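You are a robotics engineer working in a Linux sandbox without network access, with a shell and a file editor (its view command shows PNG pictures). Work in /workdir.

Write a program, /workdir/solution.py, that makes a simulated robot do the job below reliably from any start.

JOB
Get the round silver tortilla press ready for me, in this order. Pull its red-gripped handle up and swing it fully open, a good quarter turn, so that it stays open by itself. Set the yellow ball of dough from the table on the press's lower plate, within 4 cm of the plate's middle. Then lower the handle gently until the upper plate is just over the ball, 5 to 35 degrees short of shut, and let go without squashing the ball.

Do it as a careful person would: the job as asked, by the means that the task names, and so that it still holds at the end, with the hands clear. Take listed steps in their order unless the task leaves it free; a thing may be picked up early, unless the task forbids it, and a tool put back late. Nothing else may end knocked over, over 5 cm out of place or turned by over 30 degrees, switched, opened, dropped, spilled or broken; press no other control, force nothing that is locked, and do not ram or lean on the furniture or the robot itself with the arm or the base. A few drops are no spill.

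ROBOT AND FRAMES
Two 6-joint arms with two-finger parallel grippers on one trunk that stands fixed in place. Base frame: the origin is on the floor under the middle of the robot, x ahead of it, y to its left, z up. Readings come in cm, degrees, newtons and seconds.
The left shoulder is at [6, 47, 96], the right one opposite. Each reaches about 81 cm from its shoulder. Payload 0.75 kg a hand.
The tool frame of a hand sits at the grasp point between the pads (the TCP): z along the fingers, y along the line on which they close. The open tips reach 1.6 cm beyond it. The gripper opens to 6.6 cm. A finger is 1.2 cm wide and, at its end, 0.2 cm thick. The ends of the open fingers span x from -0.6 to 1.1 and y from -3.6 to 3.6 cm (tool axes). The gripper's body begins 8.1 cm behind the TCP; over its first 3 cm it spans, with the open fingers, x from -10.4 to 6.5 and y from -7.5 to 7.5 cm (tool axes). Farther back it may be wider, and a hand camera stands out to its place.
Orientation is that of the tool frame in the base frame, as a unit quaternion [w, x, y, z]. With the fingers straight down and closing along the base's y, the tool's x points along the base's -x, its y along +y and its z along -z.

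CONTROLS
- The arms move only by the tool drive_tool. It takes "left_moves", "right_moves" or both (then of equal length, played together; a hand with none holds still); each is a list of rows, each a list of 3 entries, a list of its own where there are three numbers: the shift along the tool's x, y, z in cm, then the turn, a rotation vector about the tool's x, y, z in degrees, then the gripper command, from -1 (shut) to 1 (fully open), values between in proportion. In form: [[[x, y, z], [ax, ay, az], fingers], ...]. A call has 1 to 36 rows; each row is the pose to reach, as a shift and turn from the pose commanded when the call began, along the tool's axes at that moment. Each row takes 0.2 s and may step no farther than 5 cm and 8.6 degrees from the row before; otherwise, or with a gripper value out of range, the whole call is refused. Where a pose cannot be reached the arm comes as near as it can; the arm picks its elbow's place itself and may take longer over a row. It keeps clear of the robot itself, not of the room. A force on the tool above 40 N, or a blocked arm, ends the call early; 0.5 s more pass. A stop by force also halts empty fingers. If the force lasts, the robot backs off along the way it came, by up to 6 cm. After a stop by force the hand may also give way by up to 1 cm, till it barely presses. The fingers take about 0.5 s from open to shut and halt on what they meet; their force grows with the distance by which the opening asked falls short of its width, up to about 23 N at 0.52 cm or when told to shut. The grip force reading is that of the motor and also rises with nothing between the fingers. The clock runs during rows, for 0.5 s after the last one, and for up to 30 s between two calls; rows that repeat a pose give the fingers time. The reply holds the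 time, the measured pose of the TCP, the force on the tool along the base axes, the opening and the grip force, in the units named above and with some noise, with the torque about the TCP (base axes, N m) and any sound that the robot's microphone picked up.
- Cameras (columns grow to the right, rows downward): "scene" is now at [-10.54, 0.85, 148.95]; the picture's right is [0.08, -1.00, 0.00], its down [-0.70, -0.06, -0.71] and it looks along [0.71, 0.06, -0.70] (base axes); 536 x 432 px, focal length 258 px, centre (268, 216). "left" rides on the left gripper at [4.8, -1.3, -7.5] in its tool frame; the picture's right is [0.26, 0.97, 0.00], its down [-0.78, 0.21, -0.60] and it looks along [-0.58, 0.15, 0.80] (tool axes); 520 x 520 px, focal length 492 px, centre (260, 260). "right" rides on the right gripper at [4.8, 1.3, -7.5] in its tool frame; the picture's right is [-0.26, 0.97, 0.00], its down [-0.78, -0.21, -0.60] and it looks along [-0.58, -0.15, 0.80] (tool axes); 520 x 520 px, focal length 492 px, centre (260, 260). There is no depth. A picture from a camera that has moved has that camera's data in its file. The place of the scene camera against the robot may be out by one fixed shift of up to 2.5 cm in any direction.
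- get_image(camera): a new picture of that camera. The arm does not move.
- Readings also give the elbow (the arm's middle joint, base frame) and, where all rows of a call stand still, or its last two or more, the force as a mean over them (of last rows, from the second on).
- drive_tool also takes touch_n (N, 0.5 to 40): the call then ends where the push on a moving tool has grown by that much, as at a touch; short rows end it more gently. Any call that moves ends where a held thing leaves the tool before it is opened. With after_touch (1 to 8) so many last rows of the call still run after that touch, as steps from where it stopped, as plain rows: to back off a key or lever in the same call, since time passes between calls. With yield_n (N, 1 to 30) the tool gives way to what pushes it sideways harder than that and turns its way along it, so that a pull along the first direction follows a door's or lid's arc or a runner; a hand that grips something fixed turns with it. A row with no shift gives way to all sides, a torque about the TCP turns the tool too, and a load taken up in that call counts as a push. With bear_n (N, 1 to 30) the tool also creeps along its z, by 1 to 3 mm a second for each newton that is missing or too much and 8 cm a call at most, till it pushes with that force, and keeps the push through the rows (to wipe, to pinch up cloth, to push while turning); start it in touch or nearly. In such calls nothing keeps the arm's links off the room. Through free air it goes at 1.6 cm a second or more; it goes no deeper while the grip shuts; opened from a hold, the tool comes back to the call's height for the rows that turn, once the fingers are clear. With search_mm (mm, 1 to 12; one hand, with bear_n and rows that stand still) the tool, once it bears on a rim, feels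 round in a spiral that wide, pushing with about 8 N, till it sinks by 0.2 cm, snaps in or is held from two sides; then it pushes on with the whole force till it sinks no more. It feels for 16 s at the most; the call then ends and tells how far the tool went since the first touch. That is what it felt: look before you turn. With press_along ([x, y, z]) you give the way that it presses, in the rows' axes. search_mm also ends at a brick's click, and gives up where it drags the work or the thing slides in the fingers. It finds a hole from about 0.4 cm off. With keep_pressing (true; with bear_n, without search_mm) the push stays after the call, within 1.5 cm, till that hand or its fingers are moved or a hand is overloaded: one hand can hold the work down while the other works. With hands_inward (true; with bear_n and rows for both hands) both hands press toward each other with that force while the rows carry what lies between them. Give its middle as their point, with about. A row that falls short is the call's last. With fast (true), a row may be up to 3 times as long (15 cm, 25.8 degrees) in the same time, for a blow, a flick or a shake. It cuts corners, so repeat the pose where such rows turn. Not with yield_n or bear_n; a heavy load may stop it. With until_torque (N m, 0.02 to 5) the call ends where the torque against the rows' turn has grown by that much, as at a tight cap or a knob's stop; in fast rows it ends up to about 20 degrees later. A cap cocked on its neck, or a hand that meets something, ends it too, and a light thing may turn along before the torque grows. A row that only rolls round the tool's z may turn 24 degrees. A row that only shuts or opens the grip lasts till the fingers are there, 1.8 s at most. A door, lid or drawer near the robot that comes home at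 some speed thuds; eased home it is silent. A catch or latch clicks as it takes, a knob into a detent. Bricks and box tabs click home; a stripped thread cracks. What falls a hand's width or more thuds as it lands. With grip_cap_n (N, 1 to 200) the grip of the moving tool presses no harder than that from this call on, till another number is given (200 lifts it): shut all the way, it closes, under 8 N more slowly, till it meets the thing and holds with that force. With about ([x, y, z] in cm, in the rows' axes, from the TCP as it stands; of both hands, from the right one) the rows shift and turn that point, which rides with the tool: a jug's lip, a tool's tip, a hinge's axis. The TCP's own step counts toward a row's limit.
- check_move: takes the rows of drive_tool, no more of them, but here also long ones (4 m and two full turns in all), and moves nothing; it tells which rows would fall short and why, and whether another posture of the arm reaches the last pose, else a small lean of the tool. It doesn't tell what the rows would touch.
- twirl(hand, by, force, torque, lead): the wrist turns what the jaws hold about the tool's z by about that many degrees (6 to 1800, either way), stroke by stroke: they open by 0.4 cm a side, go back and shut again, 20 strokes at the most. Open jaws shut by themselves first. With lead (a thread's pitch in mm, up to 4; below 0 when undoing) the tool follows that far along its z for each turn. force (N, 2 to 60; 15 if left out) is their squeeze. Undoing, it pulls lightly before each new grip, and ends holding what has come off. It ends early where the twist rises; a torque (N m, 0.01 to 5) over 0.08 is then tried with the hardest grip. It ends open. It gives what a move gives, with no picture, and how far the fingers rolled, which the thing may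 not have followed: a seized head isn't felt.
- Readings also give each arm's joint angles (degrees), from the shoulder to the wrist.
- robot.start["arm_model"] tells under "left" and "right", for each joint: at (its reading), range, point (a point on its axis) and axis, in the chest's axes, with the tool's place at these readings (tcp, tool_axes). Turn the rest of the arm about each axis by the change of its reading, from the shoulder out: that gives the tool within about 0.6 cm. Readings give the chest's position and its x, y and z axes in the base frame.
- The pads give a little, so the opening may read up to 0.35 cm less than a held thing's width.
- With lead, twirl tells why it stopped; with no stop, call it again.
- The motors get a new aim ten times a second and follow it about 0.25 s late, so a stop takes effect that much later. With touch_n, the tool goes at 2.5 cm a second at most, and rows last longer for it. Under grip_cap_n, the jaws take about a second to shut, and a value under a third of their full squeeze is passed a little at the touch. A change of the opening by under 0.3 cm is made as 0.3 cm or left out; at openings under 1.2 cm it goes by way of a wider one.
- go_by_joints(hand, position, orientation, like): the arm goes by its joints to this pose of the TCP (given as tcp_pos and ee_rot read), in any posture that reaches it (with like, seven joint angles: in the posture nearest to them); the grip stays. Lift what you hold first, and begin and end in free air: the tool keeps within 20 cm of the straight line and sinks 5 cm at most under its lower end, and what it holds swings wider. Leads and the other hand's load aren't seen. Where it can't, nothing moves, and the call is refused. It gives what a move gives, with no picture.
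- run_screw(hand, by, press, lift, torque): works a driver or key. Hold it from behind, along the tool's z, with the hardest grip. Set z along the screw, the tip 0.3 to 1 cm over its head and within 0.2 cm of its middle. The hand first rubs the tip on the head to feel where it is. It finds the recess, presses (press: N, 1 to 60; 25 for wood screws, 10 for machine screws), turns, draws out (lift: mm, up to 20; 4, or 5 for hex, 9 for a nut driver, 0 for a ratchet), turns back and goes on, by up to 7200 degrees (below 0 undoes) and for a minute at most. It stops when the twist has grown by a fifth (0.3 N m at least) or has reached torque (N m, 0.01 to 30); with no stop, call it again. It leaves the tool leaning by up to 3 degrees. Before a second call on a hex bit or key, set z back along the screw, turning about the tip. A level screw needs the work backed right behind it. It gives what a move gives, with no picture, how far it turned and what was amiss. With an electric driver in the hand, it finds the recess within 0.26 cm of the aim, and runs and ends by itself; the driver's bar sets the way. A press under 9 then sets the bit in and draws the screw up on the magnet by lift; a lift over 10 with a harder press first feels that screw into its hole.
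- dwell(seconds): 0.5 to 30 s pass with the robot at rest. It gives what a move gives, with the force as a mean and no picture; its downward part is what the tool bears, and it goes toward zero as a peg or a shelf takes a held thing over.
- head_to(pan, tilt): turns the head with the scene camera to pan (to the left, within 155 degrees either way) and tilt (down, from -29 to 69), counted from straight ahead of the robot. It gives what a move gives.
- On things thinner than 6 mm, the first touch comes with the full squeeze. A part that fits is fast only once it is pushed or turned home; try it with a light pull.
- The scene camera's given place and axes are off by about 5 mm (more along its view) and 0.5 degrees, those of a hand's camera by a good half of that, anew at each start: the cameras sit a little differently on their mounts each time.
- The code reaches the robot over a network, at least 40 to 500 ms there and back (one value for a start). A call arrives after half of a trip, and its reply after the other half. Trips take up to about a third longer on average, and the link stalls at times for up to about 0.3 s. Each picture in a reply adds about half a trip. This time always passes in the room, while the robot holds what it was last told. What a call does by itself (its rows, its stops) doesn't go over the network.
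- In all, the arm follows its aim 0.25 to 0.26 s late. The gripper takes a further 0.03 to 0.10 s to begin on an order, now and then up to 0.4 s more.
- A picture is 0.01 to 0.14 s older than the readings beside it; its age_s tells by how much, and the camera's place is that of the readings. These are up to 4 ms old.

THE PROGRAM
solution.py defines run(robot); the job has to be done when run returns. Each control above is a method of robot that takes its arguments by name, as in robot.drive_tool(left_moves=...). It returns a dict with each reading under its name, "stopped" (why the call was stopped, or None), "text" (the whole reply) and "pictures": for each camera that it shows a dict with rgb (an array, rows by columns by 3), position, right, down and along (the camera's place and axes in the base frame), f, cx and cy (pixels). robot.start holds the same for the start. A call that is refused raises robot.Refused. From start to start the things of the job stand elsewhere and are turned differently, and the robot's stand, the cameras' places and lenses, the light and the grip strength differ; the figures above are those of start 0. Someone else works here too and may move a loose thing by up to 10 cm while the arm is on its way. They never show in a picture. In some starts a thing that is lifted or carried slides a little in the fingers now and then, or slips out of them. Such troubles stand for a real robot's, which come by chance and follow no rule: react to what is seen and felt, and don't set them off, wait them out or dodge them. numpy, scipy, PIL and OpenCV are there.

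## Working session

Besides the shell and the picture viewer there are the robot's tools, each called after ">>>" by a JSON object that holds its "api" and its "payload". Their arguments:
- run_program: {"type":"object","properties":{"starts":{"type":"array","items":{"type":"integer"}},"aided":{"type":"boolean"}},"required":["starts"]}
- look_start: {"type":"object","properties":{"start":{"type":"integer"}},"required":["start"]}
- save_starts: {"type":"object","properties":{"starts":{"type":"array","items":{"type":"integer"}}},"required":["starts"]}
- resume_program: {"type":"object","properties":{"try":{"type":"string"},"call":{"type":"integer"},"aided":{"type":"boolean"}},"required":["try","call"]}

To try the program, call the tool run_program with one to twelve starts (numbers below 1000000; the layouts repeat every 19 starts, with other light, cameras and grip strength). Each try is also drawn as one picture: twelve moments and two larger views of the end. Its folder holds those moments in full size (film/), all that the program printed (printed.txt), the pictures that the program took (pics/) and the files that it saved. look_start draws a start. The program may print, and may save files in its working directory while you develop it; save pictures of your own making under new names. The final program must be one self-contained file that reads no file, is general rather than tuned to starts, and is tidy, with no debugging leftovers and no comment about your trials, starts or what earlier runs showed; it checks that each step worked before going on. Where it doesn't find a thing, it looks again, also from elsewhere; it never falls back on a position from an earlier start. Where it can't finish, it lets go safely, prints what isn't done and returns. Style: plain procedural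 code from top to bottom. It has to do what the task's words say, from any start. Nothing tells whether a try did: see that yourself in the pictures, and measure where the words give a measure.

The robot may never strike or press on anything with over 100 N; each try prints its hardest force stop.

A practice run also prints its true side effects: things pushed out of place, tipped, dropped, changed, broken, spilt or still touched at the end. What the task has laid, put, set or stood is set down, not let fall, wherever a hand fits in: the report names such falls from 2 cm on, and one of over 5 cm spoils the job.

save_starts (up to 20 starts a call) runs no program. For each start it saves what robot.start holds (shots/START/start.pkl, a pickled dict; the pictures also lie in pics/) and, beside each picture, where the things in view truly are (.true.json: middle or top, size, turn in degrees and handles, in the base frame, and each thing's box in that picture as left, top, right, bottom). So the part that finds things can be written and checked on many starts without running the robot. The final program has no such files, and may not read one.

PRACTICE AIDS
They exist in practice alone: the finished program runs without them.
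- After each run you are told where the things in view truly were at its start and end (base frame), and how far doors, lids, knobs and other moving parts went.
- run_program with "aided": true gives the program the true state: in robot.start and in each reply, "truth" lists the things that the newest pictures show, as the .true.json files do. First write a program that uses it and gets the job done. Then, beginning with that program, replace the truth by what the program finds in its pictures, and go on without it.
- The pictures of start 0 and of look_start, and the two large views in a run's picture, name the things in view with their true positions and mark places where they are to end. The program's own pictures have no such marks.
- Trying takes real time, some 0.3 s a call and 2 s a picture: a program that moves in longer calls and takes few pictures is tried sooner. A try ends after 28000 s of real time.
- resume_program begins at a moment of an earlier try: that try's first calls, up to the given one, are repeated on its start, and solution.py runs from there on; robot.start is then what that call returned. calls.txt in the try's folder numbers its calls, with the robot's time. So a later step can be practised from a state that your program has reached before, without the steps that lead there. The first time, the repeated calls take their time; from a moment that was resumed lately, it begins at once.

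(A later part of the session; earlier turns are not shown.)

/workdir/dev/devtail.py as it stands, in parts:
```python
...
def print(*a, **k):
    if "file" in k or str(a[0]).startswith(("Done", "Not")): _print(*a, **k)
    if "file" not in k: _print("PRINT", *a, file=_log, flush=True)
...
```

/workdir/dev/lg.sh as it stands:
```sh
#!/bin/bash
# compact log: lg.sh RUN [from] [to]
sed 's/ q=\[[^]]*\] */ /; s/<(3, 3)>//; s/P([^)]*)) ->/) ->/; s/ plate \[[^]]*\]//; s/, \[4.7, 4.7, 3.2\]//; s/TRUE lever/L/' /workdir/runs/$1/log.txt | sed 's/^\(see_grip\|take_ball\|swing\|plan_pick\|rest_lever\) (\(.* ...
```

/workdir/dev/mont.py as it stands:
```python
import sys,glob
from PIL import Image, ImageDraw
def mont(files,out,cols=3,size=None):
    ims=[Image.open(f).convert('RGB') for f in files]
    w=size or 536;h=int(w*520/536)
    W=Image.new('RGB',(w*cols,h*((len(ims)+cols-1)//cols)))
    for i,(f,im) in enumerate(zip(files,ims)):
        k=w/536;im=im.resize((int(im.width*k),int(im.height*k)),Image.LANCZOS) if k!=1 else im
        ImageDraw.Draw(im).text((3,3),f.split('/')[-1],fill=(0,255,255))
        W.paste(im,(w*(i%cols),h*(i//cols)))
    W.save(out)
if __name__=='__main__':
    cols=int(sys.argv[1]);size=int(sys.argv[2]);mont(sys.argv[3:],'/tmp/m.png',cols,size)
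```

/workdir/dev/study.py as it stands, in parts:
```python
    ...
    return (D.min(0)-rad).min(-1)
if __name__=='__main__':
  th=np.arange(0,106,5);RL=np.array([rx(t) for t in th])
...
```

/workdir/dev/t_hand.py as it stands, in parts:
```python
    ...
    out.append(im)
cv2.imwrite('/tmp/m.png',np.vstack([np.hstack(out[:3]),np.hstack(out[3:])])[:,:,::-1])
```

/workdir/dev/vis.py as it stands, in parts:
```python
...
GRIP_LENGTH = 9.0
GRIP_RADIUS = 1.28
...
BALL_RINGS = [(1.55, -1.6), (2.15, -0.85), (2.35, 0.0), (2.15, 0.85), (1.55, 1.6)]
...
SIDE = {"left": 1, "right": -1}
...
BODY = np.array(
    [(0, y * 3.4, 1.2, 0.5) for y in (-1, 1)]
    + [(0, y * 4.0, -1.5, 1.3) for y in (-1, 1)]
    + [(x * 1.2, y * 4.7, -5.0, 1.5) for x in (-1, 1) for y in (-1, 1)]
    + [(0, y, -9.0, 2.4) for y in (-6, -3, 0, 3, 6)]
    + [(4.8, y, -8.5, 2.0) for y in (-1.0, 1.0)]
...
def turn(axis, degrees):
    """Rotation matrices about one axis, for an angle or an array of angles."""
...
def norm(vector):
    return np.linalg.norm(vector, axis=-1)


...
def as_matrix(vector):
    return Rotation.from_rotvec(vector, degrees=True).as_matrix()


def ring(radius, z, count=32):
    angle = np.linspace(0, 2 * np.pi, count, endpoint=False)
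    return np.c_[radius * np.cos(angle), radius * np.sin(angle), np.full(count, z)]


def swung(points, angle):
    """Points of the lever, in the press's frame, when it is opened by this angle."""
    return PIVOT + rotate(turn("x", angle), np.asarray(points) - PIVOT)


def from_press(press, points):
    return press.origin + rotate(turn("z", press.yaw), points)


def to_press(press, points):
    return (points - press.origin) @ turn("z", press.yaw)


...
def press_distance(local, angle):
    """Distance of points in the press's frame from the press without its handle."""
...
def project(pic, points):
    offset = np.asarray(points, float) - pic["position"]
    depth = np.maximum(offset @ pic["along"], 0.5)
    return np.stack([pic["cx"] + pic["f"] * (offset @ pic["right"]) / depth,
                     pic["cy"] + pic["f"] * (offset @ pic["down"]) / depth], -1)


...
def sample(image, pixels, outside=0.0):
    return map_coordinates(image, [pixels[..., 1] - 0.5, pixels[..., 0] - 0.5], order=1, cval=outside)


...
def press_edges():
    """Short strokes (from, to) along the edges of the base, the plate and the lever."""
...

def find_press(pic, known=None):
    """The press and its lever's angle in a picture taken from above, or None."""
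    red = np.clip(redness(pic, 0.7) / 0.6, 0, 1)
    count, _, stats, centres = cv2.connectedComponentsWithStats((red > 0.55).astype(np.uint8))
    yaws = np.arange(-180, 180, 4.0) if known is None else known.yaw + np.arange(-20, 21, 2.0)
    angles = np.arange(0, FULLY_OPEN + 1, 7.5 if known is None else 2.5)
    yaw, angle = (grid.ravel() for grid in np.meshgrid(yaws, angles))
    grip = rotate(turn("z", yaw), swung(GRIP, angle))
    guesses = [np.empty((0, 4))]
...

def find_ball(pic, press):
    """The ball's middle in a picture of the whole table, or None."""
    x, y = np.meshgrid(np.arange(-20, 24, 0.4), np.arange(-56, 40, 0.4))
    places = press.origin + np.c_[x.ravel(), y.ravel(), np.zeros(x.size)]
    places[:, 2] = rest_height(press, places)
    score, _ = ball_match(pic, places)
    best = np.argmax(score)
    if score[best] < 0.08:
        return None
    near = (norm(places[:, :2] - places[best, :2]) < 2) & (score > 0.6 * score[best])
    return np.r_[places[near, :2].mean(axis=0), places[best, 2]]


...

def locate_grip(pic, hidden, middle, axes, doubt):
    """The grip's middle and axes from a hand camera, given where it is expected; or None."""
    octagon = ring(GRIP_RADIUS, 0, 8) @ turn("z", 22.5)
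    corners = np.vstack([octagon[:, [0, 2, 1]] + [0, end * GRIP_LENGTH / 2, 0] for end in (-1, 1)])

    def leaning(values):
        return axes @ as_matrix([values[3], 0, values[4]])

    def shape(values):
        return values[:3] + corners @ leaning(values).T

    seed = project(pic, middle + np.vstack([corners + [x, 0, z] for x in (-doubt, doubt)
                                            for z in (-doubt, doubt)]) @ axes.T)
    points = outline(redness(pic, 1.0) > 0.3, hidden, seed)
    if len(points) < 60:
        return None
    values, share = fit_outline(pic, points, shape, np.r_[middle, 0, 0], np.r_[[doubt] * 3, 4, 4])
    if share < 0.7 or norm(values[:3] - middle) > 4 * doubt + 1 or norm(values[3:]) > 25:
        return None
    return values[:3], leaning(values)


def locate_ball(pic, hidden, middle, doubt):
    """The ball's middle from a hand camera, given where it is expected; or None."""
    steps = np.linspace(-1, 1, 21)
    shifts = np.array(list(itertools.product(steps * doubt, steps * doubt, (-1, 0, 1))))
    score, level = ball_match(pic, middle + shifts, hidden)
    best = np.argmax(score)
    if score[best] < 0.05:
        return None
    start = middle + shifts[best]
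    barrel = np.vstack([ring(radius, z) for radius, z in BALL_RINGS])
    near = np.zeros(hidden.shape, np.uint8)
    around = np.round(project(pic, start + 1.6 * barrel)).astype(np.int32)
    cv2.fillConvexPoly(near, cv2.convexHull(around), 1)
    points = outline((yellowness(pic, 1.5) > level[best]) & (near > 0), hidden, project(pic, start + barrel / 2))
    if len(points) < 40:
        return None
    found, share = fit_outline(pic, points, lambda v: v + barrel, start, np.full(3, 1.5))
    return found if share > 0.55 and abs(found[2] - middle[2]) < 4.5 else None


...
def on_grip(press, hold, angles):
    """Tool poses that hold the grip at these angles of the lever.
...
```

```bash
cd /workdir; cat > dev/pk.py <<'EOF'
import sys,pickle,glob,cv2,numpy as np
import vis
from vis import *
def load(f): return pickle.load(open(f,'rb'))
def draw(f,redo=False,k=None):
    name,a,r,T=load(f);pic=a[0]
    if redo: r=getattr(vis,name)(*a)
    im=np.ascontiguousarray(pic['rgb']).copy()
    if name=='locate_ball' and r is not None:
        barrel = np.vstack([ring(radius, z) for radius, z in BALL_RINGS])
        cv2.polylines(im,[cv2.convexHull(np.round((project(pic,r+barrel)-.5)*16).astype(np.int32))],True,(0,255,0),1,cv2.LINE_AA,4)
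    if name=='locate_grip' and r is not None:
        octagon = ring(GRIP_RADIUS, 0, 8) @ turn("z", 22.5)
        corners = np.vstack([octagon[:, [0, 2, 1]] + [0, end * GRIP_LENGTH / 2, 0] for end in (-1, 1)])
        cv2.polylines(im,[cv2.convexHull(np.round((project(pic,r[0]+corners@r[1].T)-.5)*16).astype(np.int32))],True,(0,255,0),1,cv2.LINE_AA,4)
    if name=='find_ball' and r is not None: cv2.circle(im,tuple(project(pic,r).astype(int)),12,(0,255,0),1)
    if name=='find_press' and r is not None:
        fx,m=press_edges()
        for u in project(pic,from_press(r,np.vstack([fx[:,0],swung(m[:,0],r.angle)]))): im[int(np.clip(u[1],0,431)),int(np.clip(u[0],0,535))]=(0,255,0)
    if name.startswith('find'):
        u=project(pic,[42,-10,80]).astype(int);x0=int(np.clip(u[0]-110,0,316));y0=int(np.clip(u[1]-120,0,212))
        im=cv2.resize(im[y0:y0+220,x0:x0+220],(520,520),interpolation=cv2.INTER_CUBIC)
    cv2.putText(im,f.split('/')[-2][4:]+' '+f[-7:-4]+(' NONE' if r is None else ''),(5,510),0,.7,(0,255,255),2)
    return im
def sheet(files,cols=4,size=390,redo=False,out='/tmp/m.png'):
    ims=[cv2.resize(draw(f,redo),(size,size),interpolation=cv2.INTER_AREA) for f in files]
    while len(ims)%cols: ims.append(ims[0]*0)
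    cv2.imwrite(out,np.vstack([np.hstack(ims[i:i+cols]) for i in range(0,len(ims),cols)])[:,:,::-1])
if __name__=='__main__':
    redo='-r' in sys.argv;A=[x for x in sys.argv[1:] if x!='-r']
    sheet(A[2:],int(A[0]),int(A[1]),redo)
EOF
cd dev; R=../runs; ls $R/011_start9/*.pkl | xargs -n1 basename | tr '\n' ' '; python3 pk.py 4 390 $R/011_start8/locate_ball_0{55,60,64,78,82,85}.pkl $R/011_start18/locate_ball_0{38,67}.pkl $R/011_start3/find_ball_053.pkl $R/011_start19/find_press_0{04,10}.pkl $R/011_start9/locate_grip_014.pkl; ./lg.sh 011_start9 | tail -42 | cut -c1-200
```

```text
find_ball_093.pkl find_ball_103.pkl find_press_004.pkl find_press_023.pkl find_press_038.pkl find_press_053.pkl find_press_068.pkl find_press_083.pkl find_press_085.pkl find_press_092.pkl find_press_093.pkl find_press_103.pkl locate_ball_096.pkl locate_ball_099.pkl locate_grip_008.pkl locate_grip_010.pkl locate_grip_012.pkl locate_grip_014.pkl locate_grip_027.pkl locate_grip_029.pkl locate_grip_042.pkl locate_grip_044.pkl locate_grip_057.pkl locate_grip_059.pkl locate_grip_072.pkl locate_grip_074.pkl locate_grip_079.pkl    #83 pic scene | L (97.8, [48.4, -15.5, 80.0], [48.4, -22.4, 105.6]) ball ([43.6, -39.2, 77.6], 0)
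find_press () -> P([49.53, -5.25, 76.0] yaw 4.2 ang 98.6 [0.64 0.6 ])
   #84 t=170.1 right n=6 p=[50.49, -25.09, 104.18] F=[0.3, 5.3, 0.4] w=1.9 g=32.8 ['stops so far: 4, the hardest at 40 N']
swing ( right  (67.50 -15.00 0.00 0.00 0.00) 98.00 103.00 1.00) -> True
   #85 pic scene | L (102.7, [48.5, -15.6, 80.0], [48.6, -24.6, 105.0]) ball ([43.6, -39.2, 77.6], 0)
find_press () -> P([49.6, -5.46, 76.0] yaw 2.8 ang 103.5 [0.65 0.61])
   #86 t=171.7 right n=3 p=[50.48, -24.9, 104.19] F=[1.0, 2.7, -11.0] w=1.9 g=32.9 ['stops so far: 4, the hardest at 40 N']
   #87 t=173.7 right n=6 p=[50.6, -25.11, 104.27] F=[1.8, 0.5, -6.3] w=6.6 g=0.1 ['stops so far: 4, the hardest at 40 N']
   #88 pic right | L (105.0, [48.5, -15.6, 80.0], [48.7, -25.6, 104.6]) ball ([43.6, -39.2, 77.6], 0)
   #89 t=175.9 right n=8 p=[44.6, -26.98, 102.18] F=[11.8, 5.0, -8.4] w=6.6 g=0.2 ['stops so far: 4, the hardest at 40 N']
   #90 t=181.0 right n=22 p=[32.22, -49.59, 104.77] F=[-0.3, 0.2, -9.7] w=6.6 g=0.0 ['stops so far: 4, the hardest at 40 N']
   #91 t=183.8 right n=11 p=[29.07, -45.32, 110.23] F=[0.0, 0.5, -9.7] w=6.6 g=0.2 ['stops so far: 4, the hardest at 40 N']
travel ( right [29.0, -45.0, 110.0]  ) -> True
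   #92 pic scene | L (105.0, [48.5, -15.6, 80.0], [48.7, -25.6, 104.6]) ball ([43.6, -39.2, 77.6], 0)
find_press () -> P([49.52, -5.29, 76.0] yaw 2.5 ang 105.5 [0.65 1.  ])
   #93 pic scene | L (105.0, [48.5, -15.6, 80.0], [48.7, -25.6, 104.6]) ball ([43.6, -39.2, 77.6], 0)
find_press () -> P([49.54, -5.3, 76.0] yaw 2.6 ang 105.1 [0.65 0.99])
find_ball () -> [45.29, -40.25, 77.6]
plan_pick ( [44.67, -41.83, 75.8] [48.91, -6.88, 78.6]) -> ( 4.21)
PRINT merit 4.2
   #94 t=190.6 right n=22 p=[41.27, -42.74, 92.8] F=[3.3, 0.7, 7.0] w=6.6 g=0.1 ['stops so far: 4, the hardest at 40 N']
   #95 t=192.3 right n=6 p=[42.73, -40.54, 90.54] F=[2.7, 0.9, 5.9] w=6.6 g=0.1 ['stops so far: 4, the hardest at 40 N']
travel ( right [42.44, -40.55, 89.04]  ) -> True
   #96 pic right | L (105.0, [48.5, -15.6, 80.0], [48.7, -25.6, 104.6]) ball ([43.6, -39.2, 77.6], 0)
see_ball ( [44.67, -41.83, 75.8] 5.00) -> [42.83, -38.56, 77.8]
   #97 t=194.6 right n=8 p=[41.07, -37.14, 83.53] F=[3.3, 0.8, 5.8] w=6.6 g=0.1 ['stops so far: 4, the hardest at 40 N']
   #98 t=195.4 right n=1 p=[40.86, -37.39, 83.27] F=[2.6, 3.0, 2.4] w=6.6 g=0.1 ['stops so far: 4, the hardest at 40 N']
settle ( right [40.88, -37.44, 83.42]  0.20) -> True
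   #99 pic right | L (105.0, [48.5, -15.6, 80.0], [48.7, -25.6, 104.6]) ball ([43.1, -32.8, 77.6], 0)
see_ball ( [42.83, -38.56, 77.8] 2.00) -> None
   #100 t=197.1 right n=5 p=[38.72, -36.53, 85.79] F=[12.3, 6.4, -7.2] w=6.6 g=0.0 ['stops so far: 4, the hardest at 40 N']
take_ball (  [44.67, -41.83, 75.8] ) -> None
   #101 t=202.1 right n=22 p=[30.33, -43.7, 105.27] F=[0.3, 0.4, -9.5] w=6.6 g=0.1 ['stops so far: 4, the hardest at 40 N']
   #102 t=203.9 right n=6 p=[28.96, -45.29, 110.2] F=[0.2, 0.9, -9.7] w=6.6 g=0.0 ['stops so far: 4, the hardest at 40 N']
travel ( right [29.0, -45.0, 110.0]  ) -> True
   #103 pic scene | L (105.0, [48.5, -15.6, 80.0], [48.7, -25.6, 104.6]) ball ([43.1, -32.8, 77.6], 0)
find_press () -> P([49.53, -5.28, 76.0] yaw 2.6 ang 105.5 [0.65 0.99])
find_ball () -> [71.53, 23.16, 77.6]
plan_pick ( [70.91, 21.58, 75.8] [48.91, -6.86, 78.6]) -> (None -9.00)
PRINT merit -9.0
plan_pick ( [70.91, 21.58, 75.8] [53.3, -37.99, 75.8]) -> (None -9.00)
PRINT Not done: the ball is out of reach
```

View /tmp/m.png

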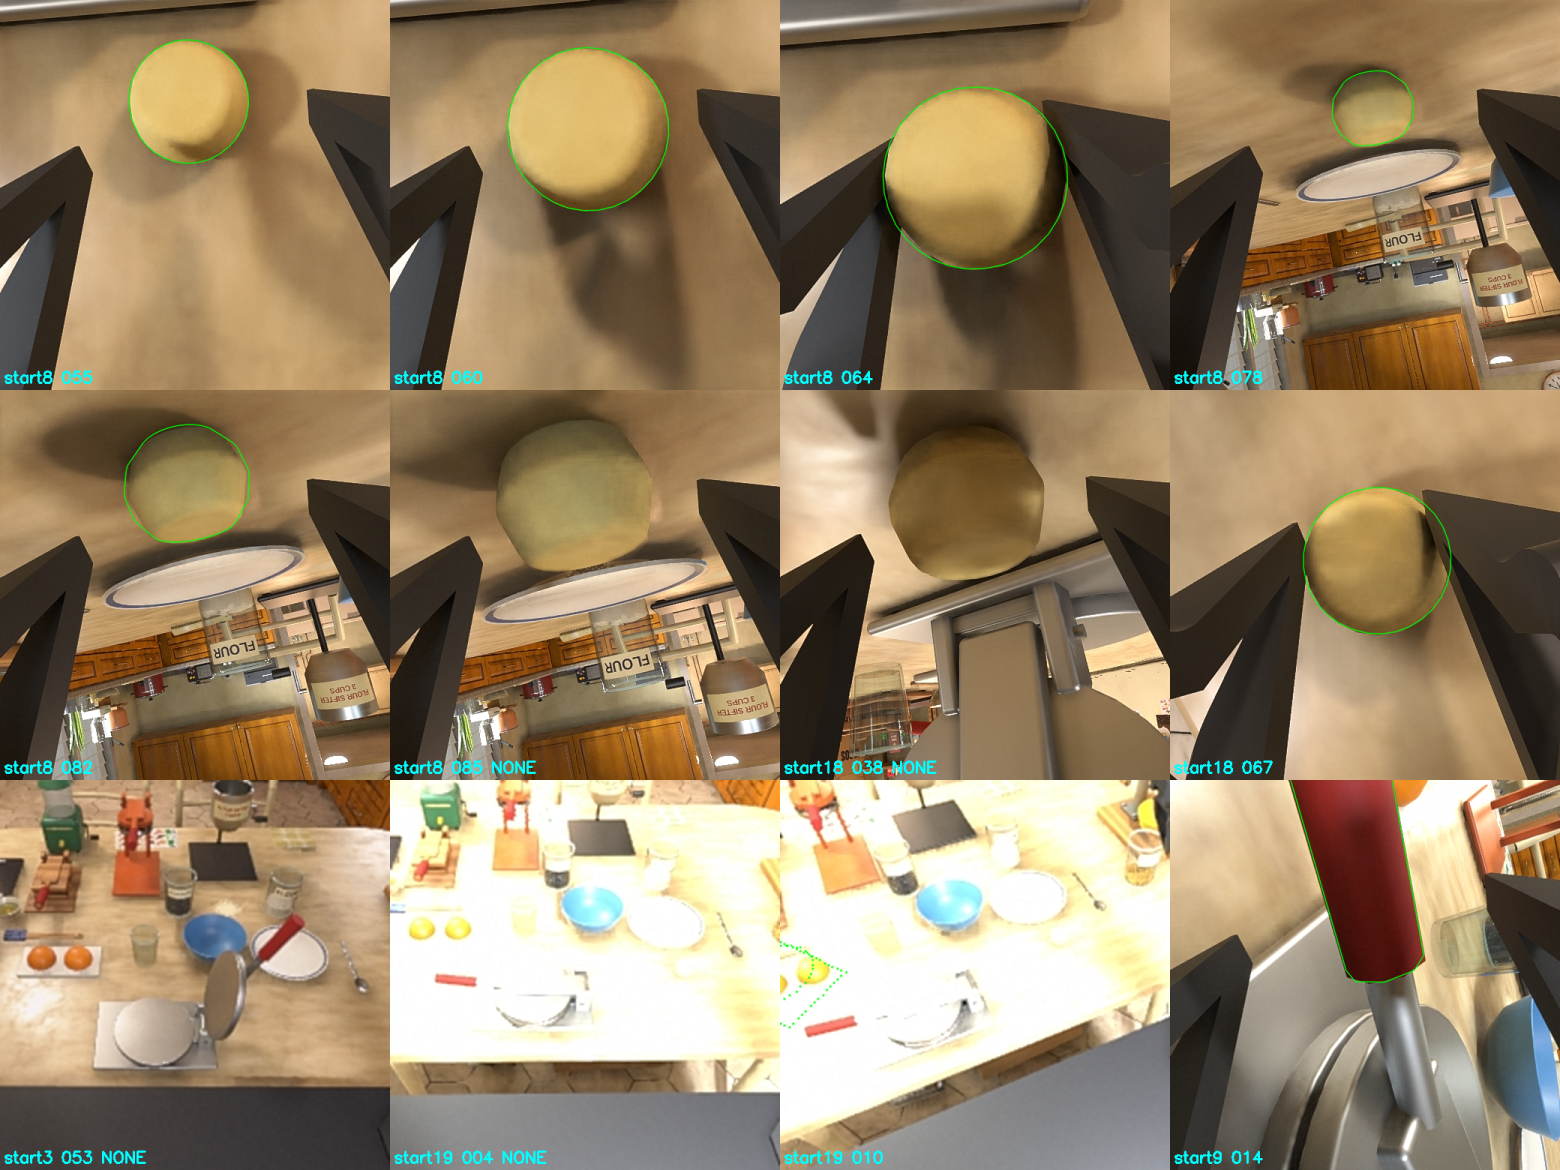

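```bash
cd /workdir; dev/lg.sh 011_start18 | grep -v '^settle\|^travel' | sed "s/\['stops.*//" | awk '/#5[5-9] |#6[0-9] |#7[0-3] /,/xxxx/' | head -34 | cut -c1-190; grep -h take_grip -B1 runs/011_start18/log.txt | cut -c1-150; for r in 011_start7 011_start18; do grep 'ride' runs/$r/log.txt | tr '\n' ';'; echo; done;  dev/lg.sh 011_start7 | grep -v '^settle\|^travel' | sed "s/\['stops.*//" | grep -A28 'PRINT merit' | grep 'pic\|see_ball\|in_hand\|miss\|w=4' | cut -c1-170; ls runs/011_start9/film; cat runs/011_start9/calls.txt | sed -n 12,18p
```

```text
   #55 t=102.5 right n=1 p=[37.18, -28.28, 82.02] F=[4.2, 0.7, 3.9] w=6.59 g=0.0 
   #56 pic right | L (105.0, [42.8, -15.4, 80.0], [42.7, -25.4, 104.6]) ball ([38.2, -26.2, 77.6], 0)
see_ball ( [37.77, -26.2, 76.51] 2.00) -> [37.54, -25.65, 76.58]
   #57 t=104.1 right n=4 p=[36.75, -26.99, 78.58] F=[-8.4, -5.3, 6.2] w=6.59 g=0.0 
   #58 t=104.9 right n=1 p=[37.23, -26.75, 78.69] F=[-9.8, -4.7, 5.6] w=6.59 g=0.1 
   #59 pic right | L (105.0, [42.8, -15.4, 80.0], [42.7, -25.4, 104.6]) ball ([38.2, -26.2, 77.6], 0)
see_ball ( [37.54, -25.65, 76.58] 1.00) -> [37.69, -25.46, 76.67]
   #60 t=106.2 right n=3 p=[37.77, -25.62, 77.4] F=[-14.3, -10.6, 16.9] w=6.55 g=0.1 
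   #61 t=107.0 right n=1 p=[37.93, -25.53, 77.4] F=[-13.5, -13.7, 21.6] w=6.59 g=0.0 
   #62 t=107.8 right n=1 p=[37.96, -25.52, 77.42] F=[-13.8, -12.7, 22.0] w=6.52 g=0.1 
   #63 t=108.6 right n=1 p=[37.97, -25.52, 77.42] F=[-13.2, -16.6, 22.1] w=6.55 g=0.0 
   #64 t=116.0 right n=10 p=[38.44, -25.56, 77.39] F=[-3.8, -9.0, 13.7] w=4.9 g=2.3 
   #65 pic right | L (105.0, [42.8, -15.4, 80.0], [42.7, -25.4, 104.6]) ball ([38.5, -26.3, 77.6], 0)
see_ball ( [38.52, -25.29, 76.98] 1.00) -> [38.03, -25.61, 76.73]
ball_in_hand () -> [-0.5, -0.38, 0.45]
take_ball (  [38.48, -26.05, 77.05] ) -> [-0.5, -0.38, 0.45]
PRINT miss [-0.45  0.43 -0.32]
   #66 t=119.4 right n=10 p=[39.69, -35.13, 79.5] F=[-6.0, -0.4, -0.2] w=3.67 g=3.8 
   #67 pic right | L (105.0, [42.8, -15.4, 80.0], [42.7, -25.4, 104.6]) ball ([40.0, -35.6, 77.6], 0)
see_ball ( [39.76, -34.85, 79.09] 1.00) -> [39.59, -34.87, 76.66]
ball_in_hand () -> [-1.43, -0.1, 2.47]
   #68 t=121.9 right n=2 p=[39.78, -35.92, 80.82] F=[-1.2, -0.3, 0.9] w=1.22 g=0.1 stopped in row 2 (right hand): the held thing left the tool; the commanded pose is now the measured one ['s
   #69 t=123.1 right n=3 p=[40.22, -35.77, 80.51] F=[-0.8, -0.7, 7.4] w=0.0 g=22.5 
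   #70 t=124.1 right n=2 p=[40.33, -35.73, 80.4] F=[3.1, -1.5, 11.6] w=0.0 g=22.5 
   #71 t=125.1 right n=2 p=[40.3, -35.75, 80.3] F=[-1.7, 0.6, 16.3] w=0.0 g=22.3 
   #72 t=126.3 right n=2 p=[40.25, -35.78, 80.28] F=[1.0, 1.9, 18.0] w=0.0 g=23.0 
   #73 pic right | L (105.0, [42.8, -15.4, 80.0], [42.7, -25.4, 104.6]) ball ([40.0, -36.0, 77.5], 0)
   #74 t=128.4 right n=5 p=[40.21, -35.99, 80.12] F=[5.4, -0.6, 17.5] w=6.55 g=0.1 
   #75 t=130.6 right n=8 p=[37.84, -39.7, 83.96] F=[8.5, 0.1, -8.6] w=6.59 g=0.0 
   #76 t=135.4 right n=21 p=[29.07, -45.03, 110.14] F=[0.4, -0.7, -8.4] w=6.59 g=0.0 
   #77 pic scene | L (105.0, [42.8, -15.4, 80.0], [42.7, -25.4, 104.6]) ball ([35.9, -36.5, 77.5], 0)
find_press () -> P([40.33, -5.34, 76.0] yaw 0.1 ang 104.7 [0.71 0.99])
find_ball () -> [33.32, -37.27, 77.6]
plan_pick ( [36.11, -36.51, 77.05] [43.13, -4.58, 79.85]) -> ( 4.24)
   #17 t=29.8 right n=6 p=[44.98, 11.26, 82.4] F=[-6.4, -14.4, 7.3] w=1.76 g=28.9 q=[68.1, 66.0, 0.0, 51.9, -90.4, 46.3, -144.6]  
take_grip ( right (67.50 -15.00 0.00 0.00 0.00)) -> P([43.71, -4.89, 75.45] yaw -0.8 ang 0.0 [])
--
   #111 t=191.2 right n=6 p=[44.42, -21.45, 102.26] F=[-5.7, -6.7, 3.2] w=1.8 g=29.4 q=[43.0, 10.3, 0.0, 137.3, -156.1, 69.1, 8.6]  ['stops so far: 1,
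take_grip ( right (67.50 0.00 0.00 -2.50 0.00)) -> P([43.3, -2.65, 76.05] yaw 0.1 ang 104.8 [])
PRINT ride 37.8 -0.55 0.24;PRINT ride 34.8 -0.58 -0.39;PRINT ride 31.8 -0.72 -0.66;PRINT ride 28.8 -0.89 -0.51;PRINT ride 25.8 -0.65 -1.54;PRINT ride 22.8 -0.93 -0.54;PRINT ride 19.8 -0.56 -1.49;PRINT ride 16.8 -0.9 -0.57;PRINT ride 13.8 0.04 -1.91;PRINT ride 10.8 1.15 -2.48;
PRINT ride 38.0 -0.53 -0.85;PRINT ride 35.0 -0.54 -1.25;PRINT ride 32.0 -0.4 -1.65;PRINT ride 29.0 -0.33 -1.15;PRINT ride 26.0 -0.33 -1.1;PRINT ride 23.0 -0.49 -0.51;PRINT ride 20.0 -0.54 -0.39;PRINT ride 17.0 -0.25 -1.25;PRINT ride 14.0 0.91 -1.71;PRINT ride 11.0 2.22 -1.86;
   #71 pic right | L (105.0, [38.0, -5.4, 80.0], [38.0, -15.4, 104.6]) ball ([41.9, -21.6, 77.6], 0)
see_ball ( [42.93, -20.74, 79.15] 5.00) -> [41.58, -20.84, 78.07]
   #75 pic right | L (105.0, [38.0, -5.4, 80.0], [38.0, -15.4, 104.6]) ball ([41.9, -21.6, 77.6], 0)
see_ball ( [41.58, -20.84, 78.07] 2.00) -> [41.5, -20.86, 77.69]
   #78 pic right | L (105.0, [38.0, -5.4, 80.0], [38.0, -15.4, 104.6]) ball ([41.9, -21.6, 77.6], 0)
see_ball ( [41.5, -20.86, 77.69] 1.00) -> [41.45, -20.85, 77.56]
   #80 t=169.5 right n=10 p=[41.56, -20.67, 78.02] F=[-4.5, -5.0, 4.5] w=4.5 g=2.2 
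   #81 pic right | L (105.0, [38.0, -5.4, 80.0], [38.0, -15.4, 104.6]) ball ([41.9, -21.4, 77.6], 0)
see_ball ( [41.84, -20.67, 77.61] 1.00) -> [41.38, -20.67, 77.47]
ball_in_hand () -> [0.46, 0.0, 0.35]
PRINT miss [-1.56  0.08 -1.68]
   #82 t=175.5 right n=22 p=[26.23, -4.25, 84.26] F=[-2.6, -15.6, 2.2] w=4.5 g=2.1 
   #83 t=178.9 right n=13 p=[38.02, 6.48, 84.31] F=[-10.5, -27.5, 0.6] w=4.5 g=2.6 
   #84 pic right | L (105.0, [38.0, -5.4, 80.0], [38.0, -15.4, 104.6]) ball ([38.2, 6.0, 83.9], 1)
see_ball ( [38.3, 6.48, 83.9] 1.00) -> [37.84, 6.52, 83.94]
ball_in_hand () -> [0.36, 0.04, 0.2]
   #85 t=180.8 right n=2 p=[38.34, 6.38, 82.63] F=[-8.5, -18.3, 3.9] w=4.5 g=2.7 
   #86 t=182.4 right n=4 p=[38.36, 6.58, 81.88] F=[2.2, 6.3, 5.0] w=4.5 g=2.4 
   #87 t=183.7 right n=2 p=[38.28, 6.37, 81.21] F=[2.5, 7.7, 4.3] w=4.5 g=2.8 
   #88 t=184.8 right n=1 p=[38.27, 6.31, 81.08] F=[-3.1, -9.7, 2.2] w=4.5 g=2.4 
00_0s.png
01_14s.png
02_37s.png
03_49s.png
04_69s.png
05_85s.png
06_106s.png
07_125s.png
08_149s.png
09_168s.png
10_184s.png
11_204s.png
12 23.4 s get_image
13 25.5 s drive_tool
14 25.5 s get_image
15 27.3 s drive_tool
16 28.3 s drive_tool
17 30.0 s drive_tool
18 30.1 s get_image
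```

```bash
cd /workdir/dev; python3 - <<'EOF'
from vis import *
np.set_printoptions(linewidth=200,suppress=True)
import vis
press=SimpleNamespace(origin=np.array([48,-5,76.]),yaw=0,angle=0)
for hold in ((67.5,-7.5,0,-2.5,0),(60,-15,0,-2.5,0),(67.5,-15,0,0,0)):
    (pos,),(rot,)=on_grip(press,hold,0)
    P=to_press(press,pos+BODY[:,:3]@rot.T)
    d=np.minimum(P[:,2],press_distance(P,0))-BODY[:,3]
    print(hold)
    for i in np.argsort(d)[:4]: print('  ',BODY[i],P[i].round(1),d[i].round(1))
EOF
python3 mont.py 3 536 ../runs/011_start9/pics/0{14,19}_right.png ../runs/011_start9/film/0[12]*.png 2>&1 | tail -1; ls ../runs/011_start9/pics | head -20
```

```text
(67.5, -7.5, 0, -2.5, 0)
   [ 0.  -6.  -9.   2.4] [-9.6 12.9  4.2] 1.0
   [-1.2 -4.7 -5.   1.5] [-5.3 12.3  3.8] 1.2
   [ 0.  -4.  -1.5  1.3] [-2.  14.   3.4] 1.5
   [ -9.2   0.  -11.5   2.6] [-8.5  2.6  8.6] 1.7
(60, -15, 0, -2.5, 0)
   [-1.2 -4.7 -5.   1.5] [-5.4 11.7  4.3] 1.7
   [ 0.  -4.  -1.5  1.3] [-2.4 13.9  3.7] 1.7
   [ -9.2   0.  -11.5   2.6] [-6.7  1.4  8.8] 1.8
   [ 0.  -6.  -9.   2.4] [-9.7 11.7  5.2] 1.9
(67.5, -15, 0, 0, 0)
   [ -9.2   0.  -11.5   2.6] [-7.2  4.1  8.3] 1.3
   [ 0.  -6.  -9.   2.4] [-9.4 14.4  4.4] 1.6
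   [-1.2 -4.7 -5.   1.5] [-5.1 14.3  4. ] 2.0
   [ 0.  -4.  -1.5  1.3] [-2.  16.5  3.8] 2.5
FileNotFoundError: [Errno 2] No such file or directory: '../runs/011_start9/pics/014_right.png'
000_left.json
000_left.png
000_right.json
000_right.png
000_scene.json
000_scene.png
005_scene.json
005_scene.png
011_right.json
011_right.png
013_right.json
013_right.png
015_right.json
015_right.png
018_right.json
018_right.png
022_right.json
022_right.png
030_scene.json
030_scene.png
```

```bash
cd /workdir/dev; python3 - <<'EOF'
import pickle,glob,cv2,numpy as np
ims=[]
for n in (0,3,9,19):
    for h in ('left','right'):
        p=pickle.load(open(f'../shots/{n}/start.pkl','rb'))['pictures'][h];print(n,h,p['f'],p['cx'],p['cy'],p['rgb'].shape)
        ims.append(cv2.resize(p['rgb'],(390,390),interpolation=cv2.INTER_AREA))
cv2.imwrite('/tmp/m.png',np.vstack([np.hstack(ims[:4]),np.hstack(ims[4:])])[:,:,::-1])
S={h:[] for h in('left','right')}
for d in glob.glob('../shots/*'):
    P=pickle.load(open(d+'/start.pkl','rb'))['pictures']
    for h in S:
        p=P[h];k=492/p['f'];M=np.array([[k,0,260-k*p['cx']],[0,k,260-k*p['cy']]])
        S[h].append(cv2.warpAffine(p['rgb'],M,(520,520),borderMode=cv2.BORDER_REPLICATE))
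cv2.imwrite('/tmp/n.png',np.hstack([np.mean(S[h],0) for h in S]).astype(np.uint8)[:,:,::-1])
EOF
```

```text
0 left 492.0 260.0 260.0 (520, 520, 3)
0 right 492.0 260.0 260.0 (520, 520, 3)
3 left 492.0 260.0 260.0 (520, 520, 3)
3 right 492.0 260.0 260.0 (520, 520, 3)
9 left 492.0 260.0 260.0 (520, 520, 3)
9 right 492.0 260.0 260.0 (520, 520, 3)
19 left 492.0 260.0 260.0 (520, 520, 3)
19 right 492.0 260.0 260.0 (520, 520, 3)
```

View /tmp/m.png

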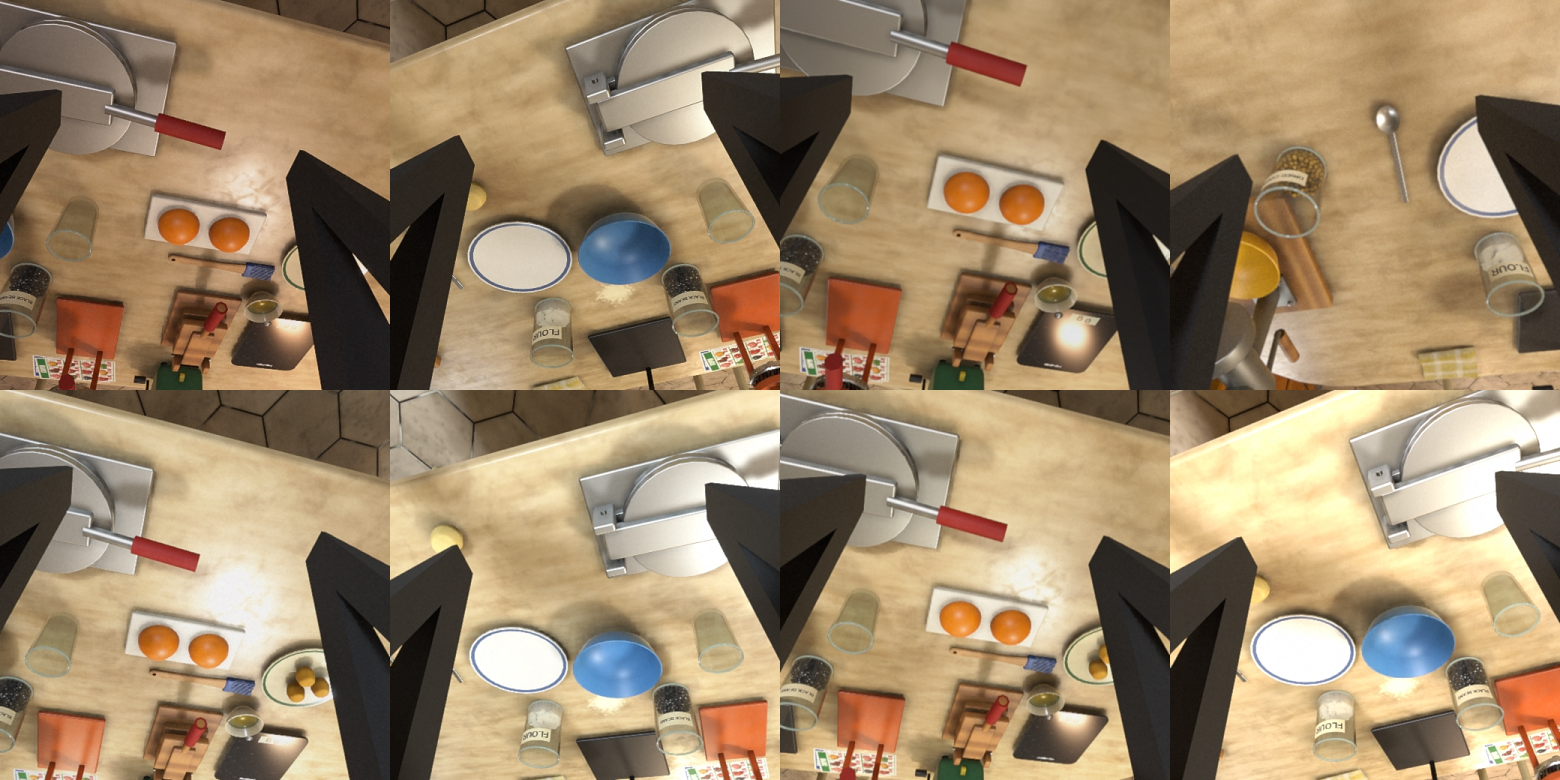

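View /tmp/n.png

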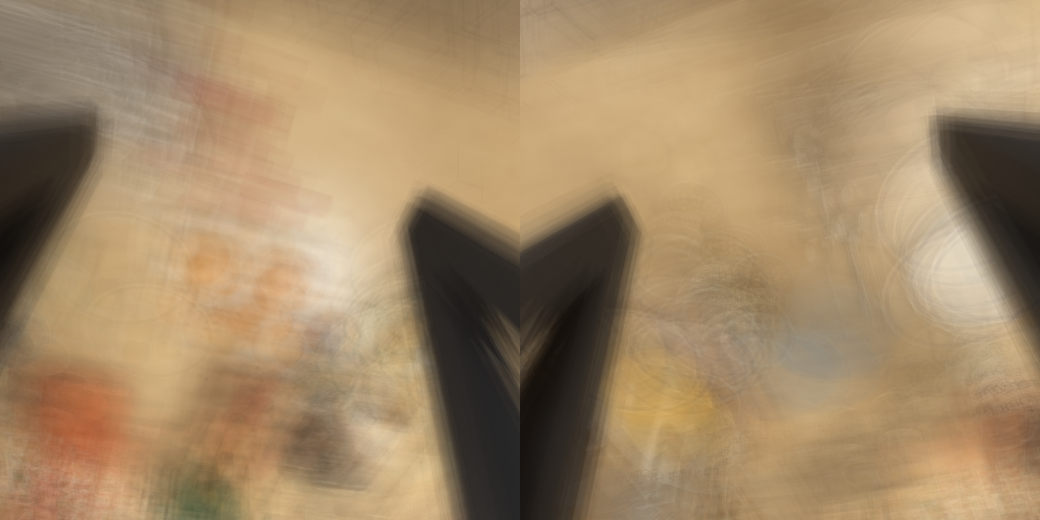

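```bash
cd /workdir/dev; cat > fingers.py <<'EOF'
import pickle,glob,cv2,numpy as np
from vis import *
from scipy.optimize import minimize
np.set_printoptions(suppress=True,linewidth=200)
data=[]
for d in sorted(glob.glob('../shots/*')):
    s=pickle.load(open(d+'/start.pkl','rb'))
    for h in SIDE:
        p=s['pictures'][h];w,x,y,z=s[h+'_ee_rot'];R=Rotation.from_quat([x,y,z,w]).as_matrix();P=np.array(s[h+'_tcp_pos'])
        q=dict(p);q['position']=(np.array(p['position'])-P)@R
        for k in('right','down','along'): q[k]=np.array(p[k])@R
        g=np.log(cv2.GaussianBlur(p['rgb'].astype(np.float32).max(2),(0,0),1.2)+10)
        data.append((h,q,g,s[h+'_gripper_width']))
def ray(q,u): return q['along']+(u[0]-260)/492*q['right']+(u[1]-260)/492*q['down']
q=[d[1] for d in data if d[0]=='right'][0];print(q['position'],q['along'])
for u,y in [((97,196),-3.3),((117,232),-3.3),((68,520),-3.3),((413,116),3.3),((416,165),3.3),((520,350),3.3)]:
    r=ray(q,u);print(u,q['position']+r*(y-q['position'][1])/r[1])
for u in [(0,255),(520,122)]:
    r=ray(q,u);print(u,[ (q['position']+r*(z-q['position'][2])/r[2]).round(2) for z in (0,-1,-2)])
def pts(m,h,w):
    out=[]
    for s in(-1,1):
        near=s==-SIDE[h]
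        c=np.array([[m[0],m[1],-1.0] if near else [m[2],m[3],-1.0],[m[4],m[5],m[8]],[m[6],0,m[8]],[m[7],0,-2.0]])
        c[:,1]=s*(c[:,1]+w/2);out.append(c)
    return out
def score(m,dat,T,gap=2.5):
    h,q,g,w=dat;tot=0
    for s,c in zip((-1,1),pts(m,h,w)):
        for a,b,n in zip(c[:-1],c[1:],(10,6,12)):
            P=a+np.linspace(.08,.92,n)[:,None]*(b-a)
            u=project(q,P[None]-T[:,None]);e=u[:,-1]-u[:,0];e/=norm(e)[:,None];nn=s*np.c_[-e[:,1],e[:,0]][:,None]
            tot=tot+np.clip(np.nan_to_num(sample(g,u+gap*nn,np.nan)-sample(g,u-gap*nn,np.nan)),-1,1.0).sum(1)
    return tot/56
def fit(m,dat):
    rng=np.random.default_rng(0);G=np.array(list(itertools.product(*[np.arange(-.6,.61,.1)]*3)))
    b=G[np.argmax(score(m,dat,G,5))]
    for sp in (.08,.05,.03,.015,.008):
        T=b+np.vstack([[0,0,0],rng.normal(size=(150,3))*sp]);s=score(m,dat,T,2.5 if sp>.04 else 1.2);b=T[s.argmax()]
    return b,s.max()
m=np.array([-1.0,1.2,-1,1.2,-.6,.1,.6,1.6,1.6])
if __name__=='__main__':
  for it in range(4):
    F=[fit(m,d) for d in data];T=np.array([f[0] for f in F]);print('score',np.sort([f[1] for f in F])[[0,3,39,-1]].round(2),'mean',T.mean(0).round(2),'std',T.std(0).round(2),m.round(2))
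    mu=T.mean(0);T[:,[0,2]]-=mu[[0,2]];m=m.copy();m[[0,2,4,6,7]]-=mu[0];m[8]-=mu[2]
    for gap in ((6,2.5) if it<2 else (2.5,1.2)):
        m=minimize(lambda m:-sum(score(m,d,t[None],gap)[0] for d,t in zip(data[::3],T[::3])),m,method='Powell',options=dict(maxiter=2,xtol=.01,direc=np.eye(9)*.05)).x
  print(m.round(2));print(T.round(2)[:10])
  ims=[]
  for d,t in list(zip(data,T))[:4]:
    im=d[1]['rgb'].copy()
    for c in pts(m,d[0],d[3]): cv2.polylines(im,[np.round(project(d[1],c-t)-.5).astype(np.int32)],False,(0,255,0),1)
    ims.append(im[50:400])
  cv2.imwrite('/tmp/m.png',np.vstack([np.hstack(ims[:2]),np.hstack(ims[2:])])[:,:,::-1])
EOF
time python3 fingers.py
```

```text
[ 4.75986866  1.33343385 -7.54517756] [-0.57709121 -0.1537704   0.80201638]
(97, 196) [ 0.70732301 -3.3         1.57088625]
(117, 232) [-0.26032365 -3.3         1.61355525]
(68, 520) [-1.65738042 -3.3        -4.02400155]
(413, 116) [0.67519041 3.3        1.72926639]
(416, 165) [-0.44029202  3.3         1.8273434 ]
(520, 350) [-0.50611954  3.3        -3.2771112 ]
(0, 255) [array([ 0.71, -4.85,  0.  ]), array([ 1.25, -4.03, -1.  ]), array([ 1.79, -3.21, -2.  ])]
(520, 122) [array([0.9 , 4.56, 0.  ]), array([ 1.41,  4.13, -1.  ]), array([ 1.93,  3.71, -2.  ])]
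score [0.03 0.04 0.07 0.12] mean [ 0.05 -0.02  0.14] std [0.49 0.53 0.45] [-1.   1.2 -1.   1.2 -0.6  0.1  0.6  1.6  1.6]
score [0.04 0.05 0.07 0.12] mean [-0.    0.01  0.08] std [0.46 0.54 0.43] [-1.02  1.18 -1.09  1.23 -0.68  0.13  0.58  1.54  1.41]
score [0.04 0.05 0.08 0.12] mean [-0.06 -0.03  0.1 ] std [0.45 0.54 0.45] [-1.04  1.16 -1.1   1.24 -0.65  0.13  0.61  1.52  1.19]
score [0.03 0.05 0.08 0.14] mean [-0.1  -0.01  0.09] std [0.43 0.54 0.46] [-1.03  1.18 -1.06  1.25 -0.59  0.13  0.68  1.58  1.06]
[-0.98  1.19 -0.99  1.28 -0.5   0.15  0.81  1.64  0.93]
[[ 0.24 -0.51  0.43]
 [-0.39  0.6  -0.29]
 [ 0.24 -0.61  0.33]
 [-0.43  0.09 -0.56]
 [ 0.42  0.56 -0.73]
 [ 0.    0.63  0.62]
 [-0.46 -0.08 -0.67]
 [ 0.51 -0.29 -0.06]
 [-0.43 -0.21  0.55]
 [-0.13  0.66  0.47]]
real	0m32.045s
user	0m31.870s
sys	0m0.184s
```

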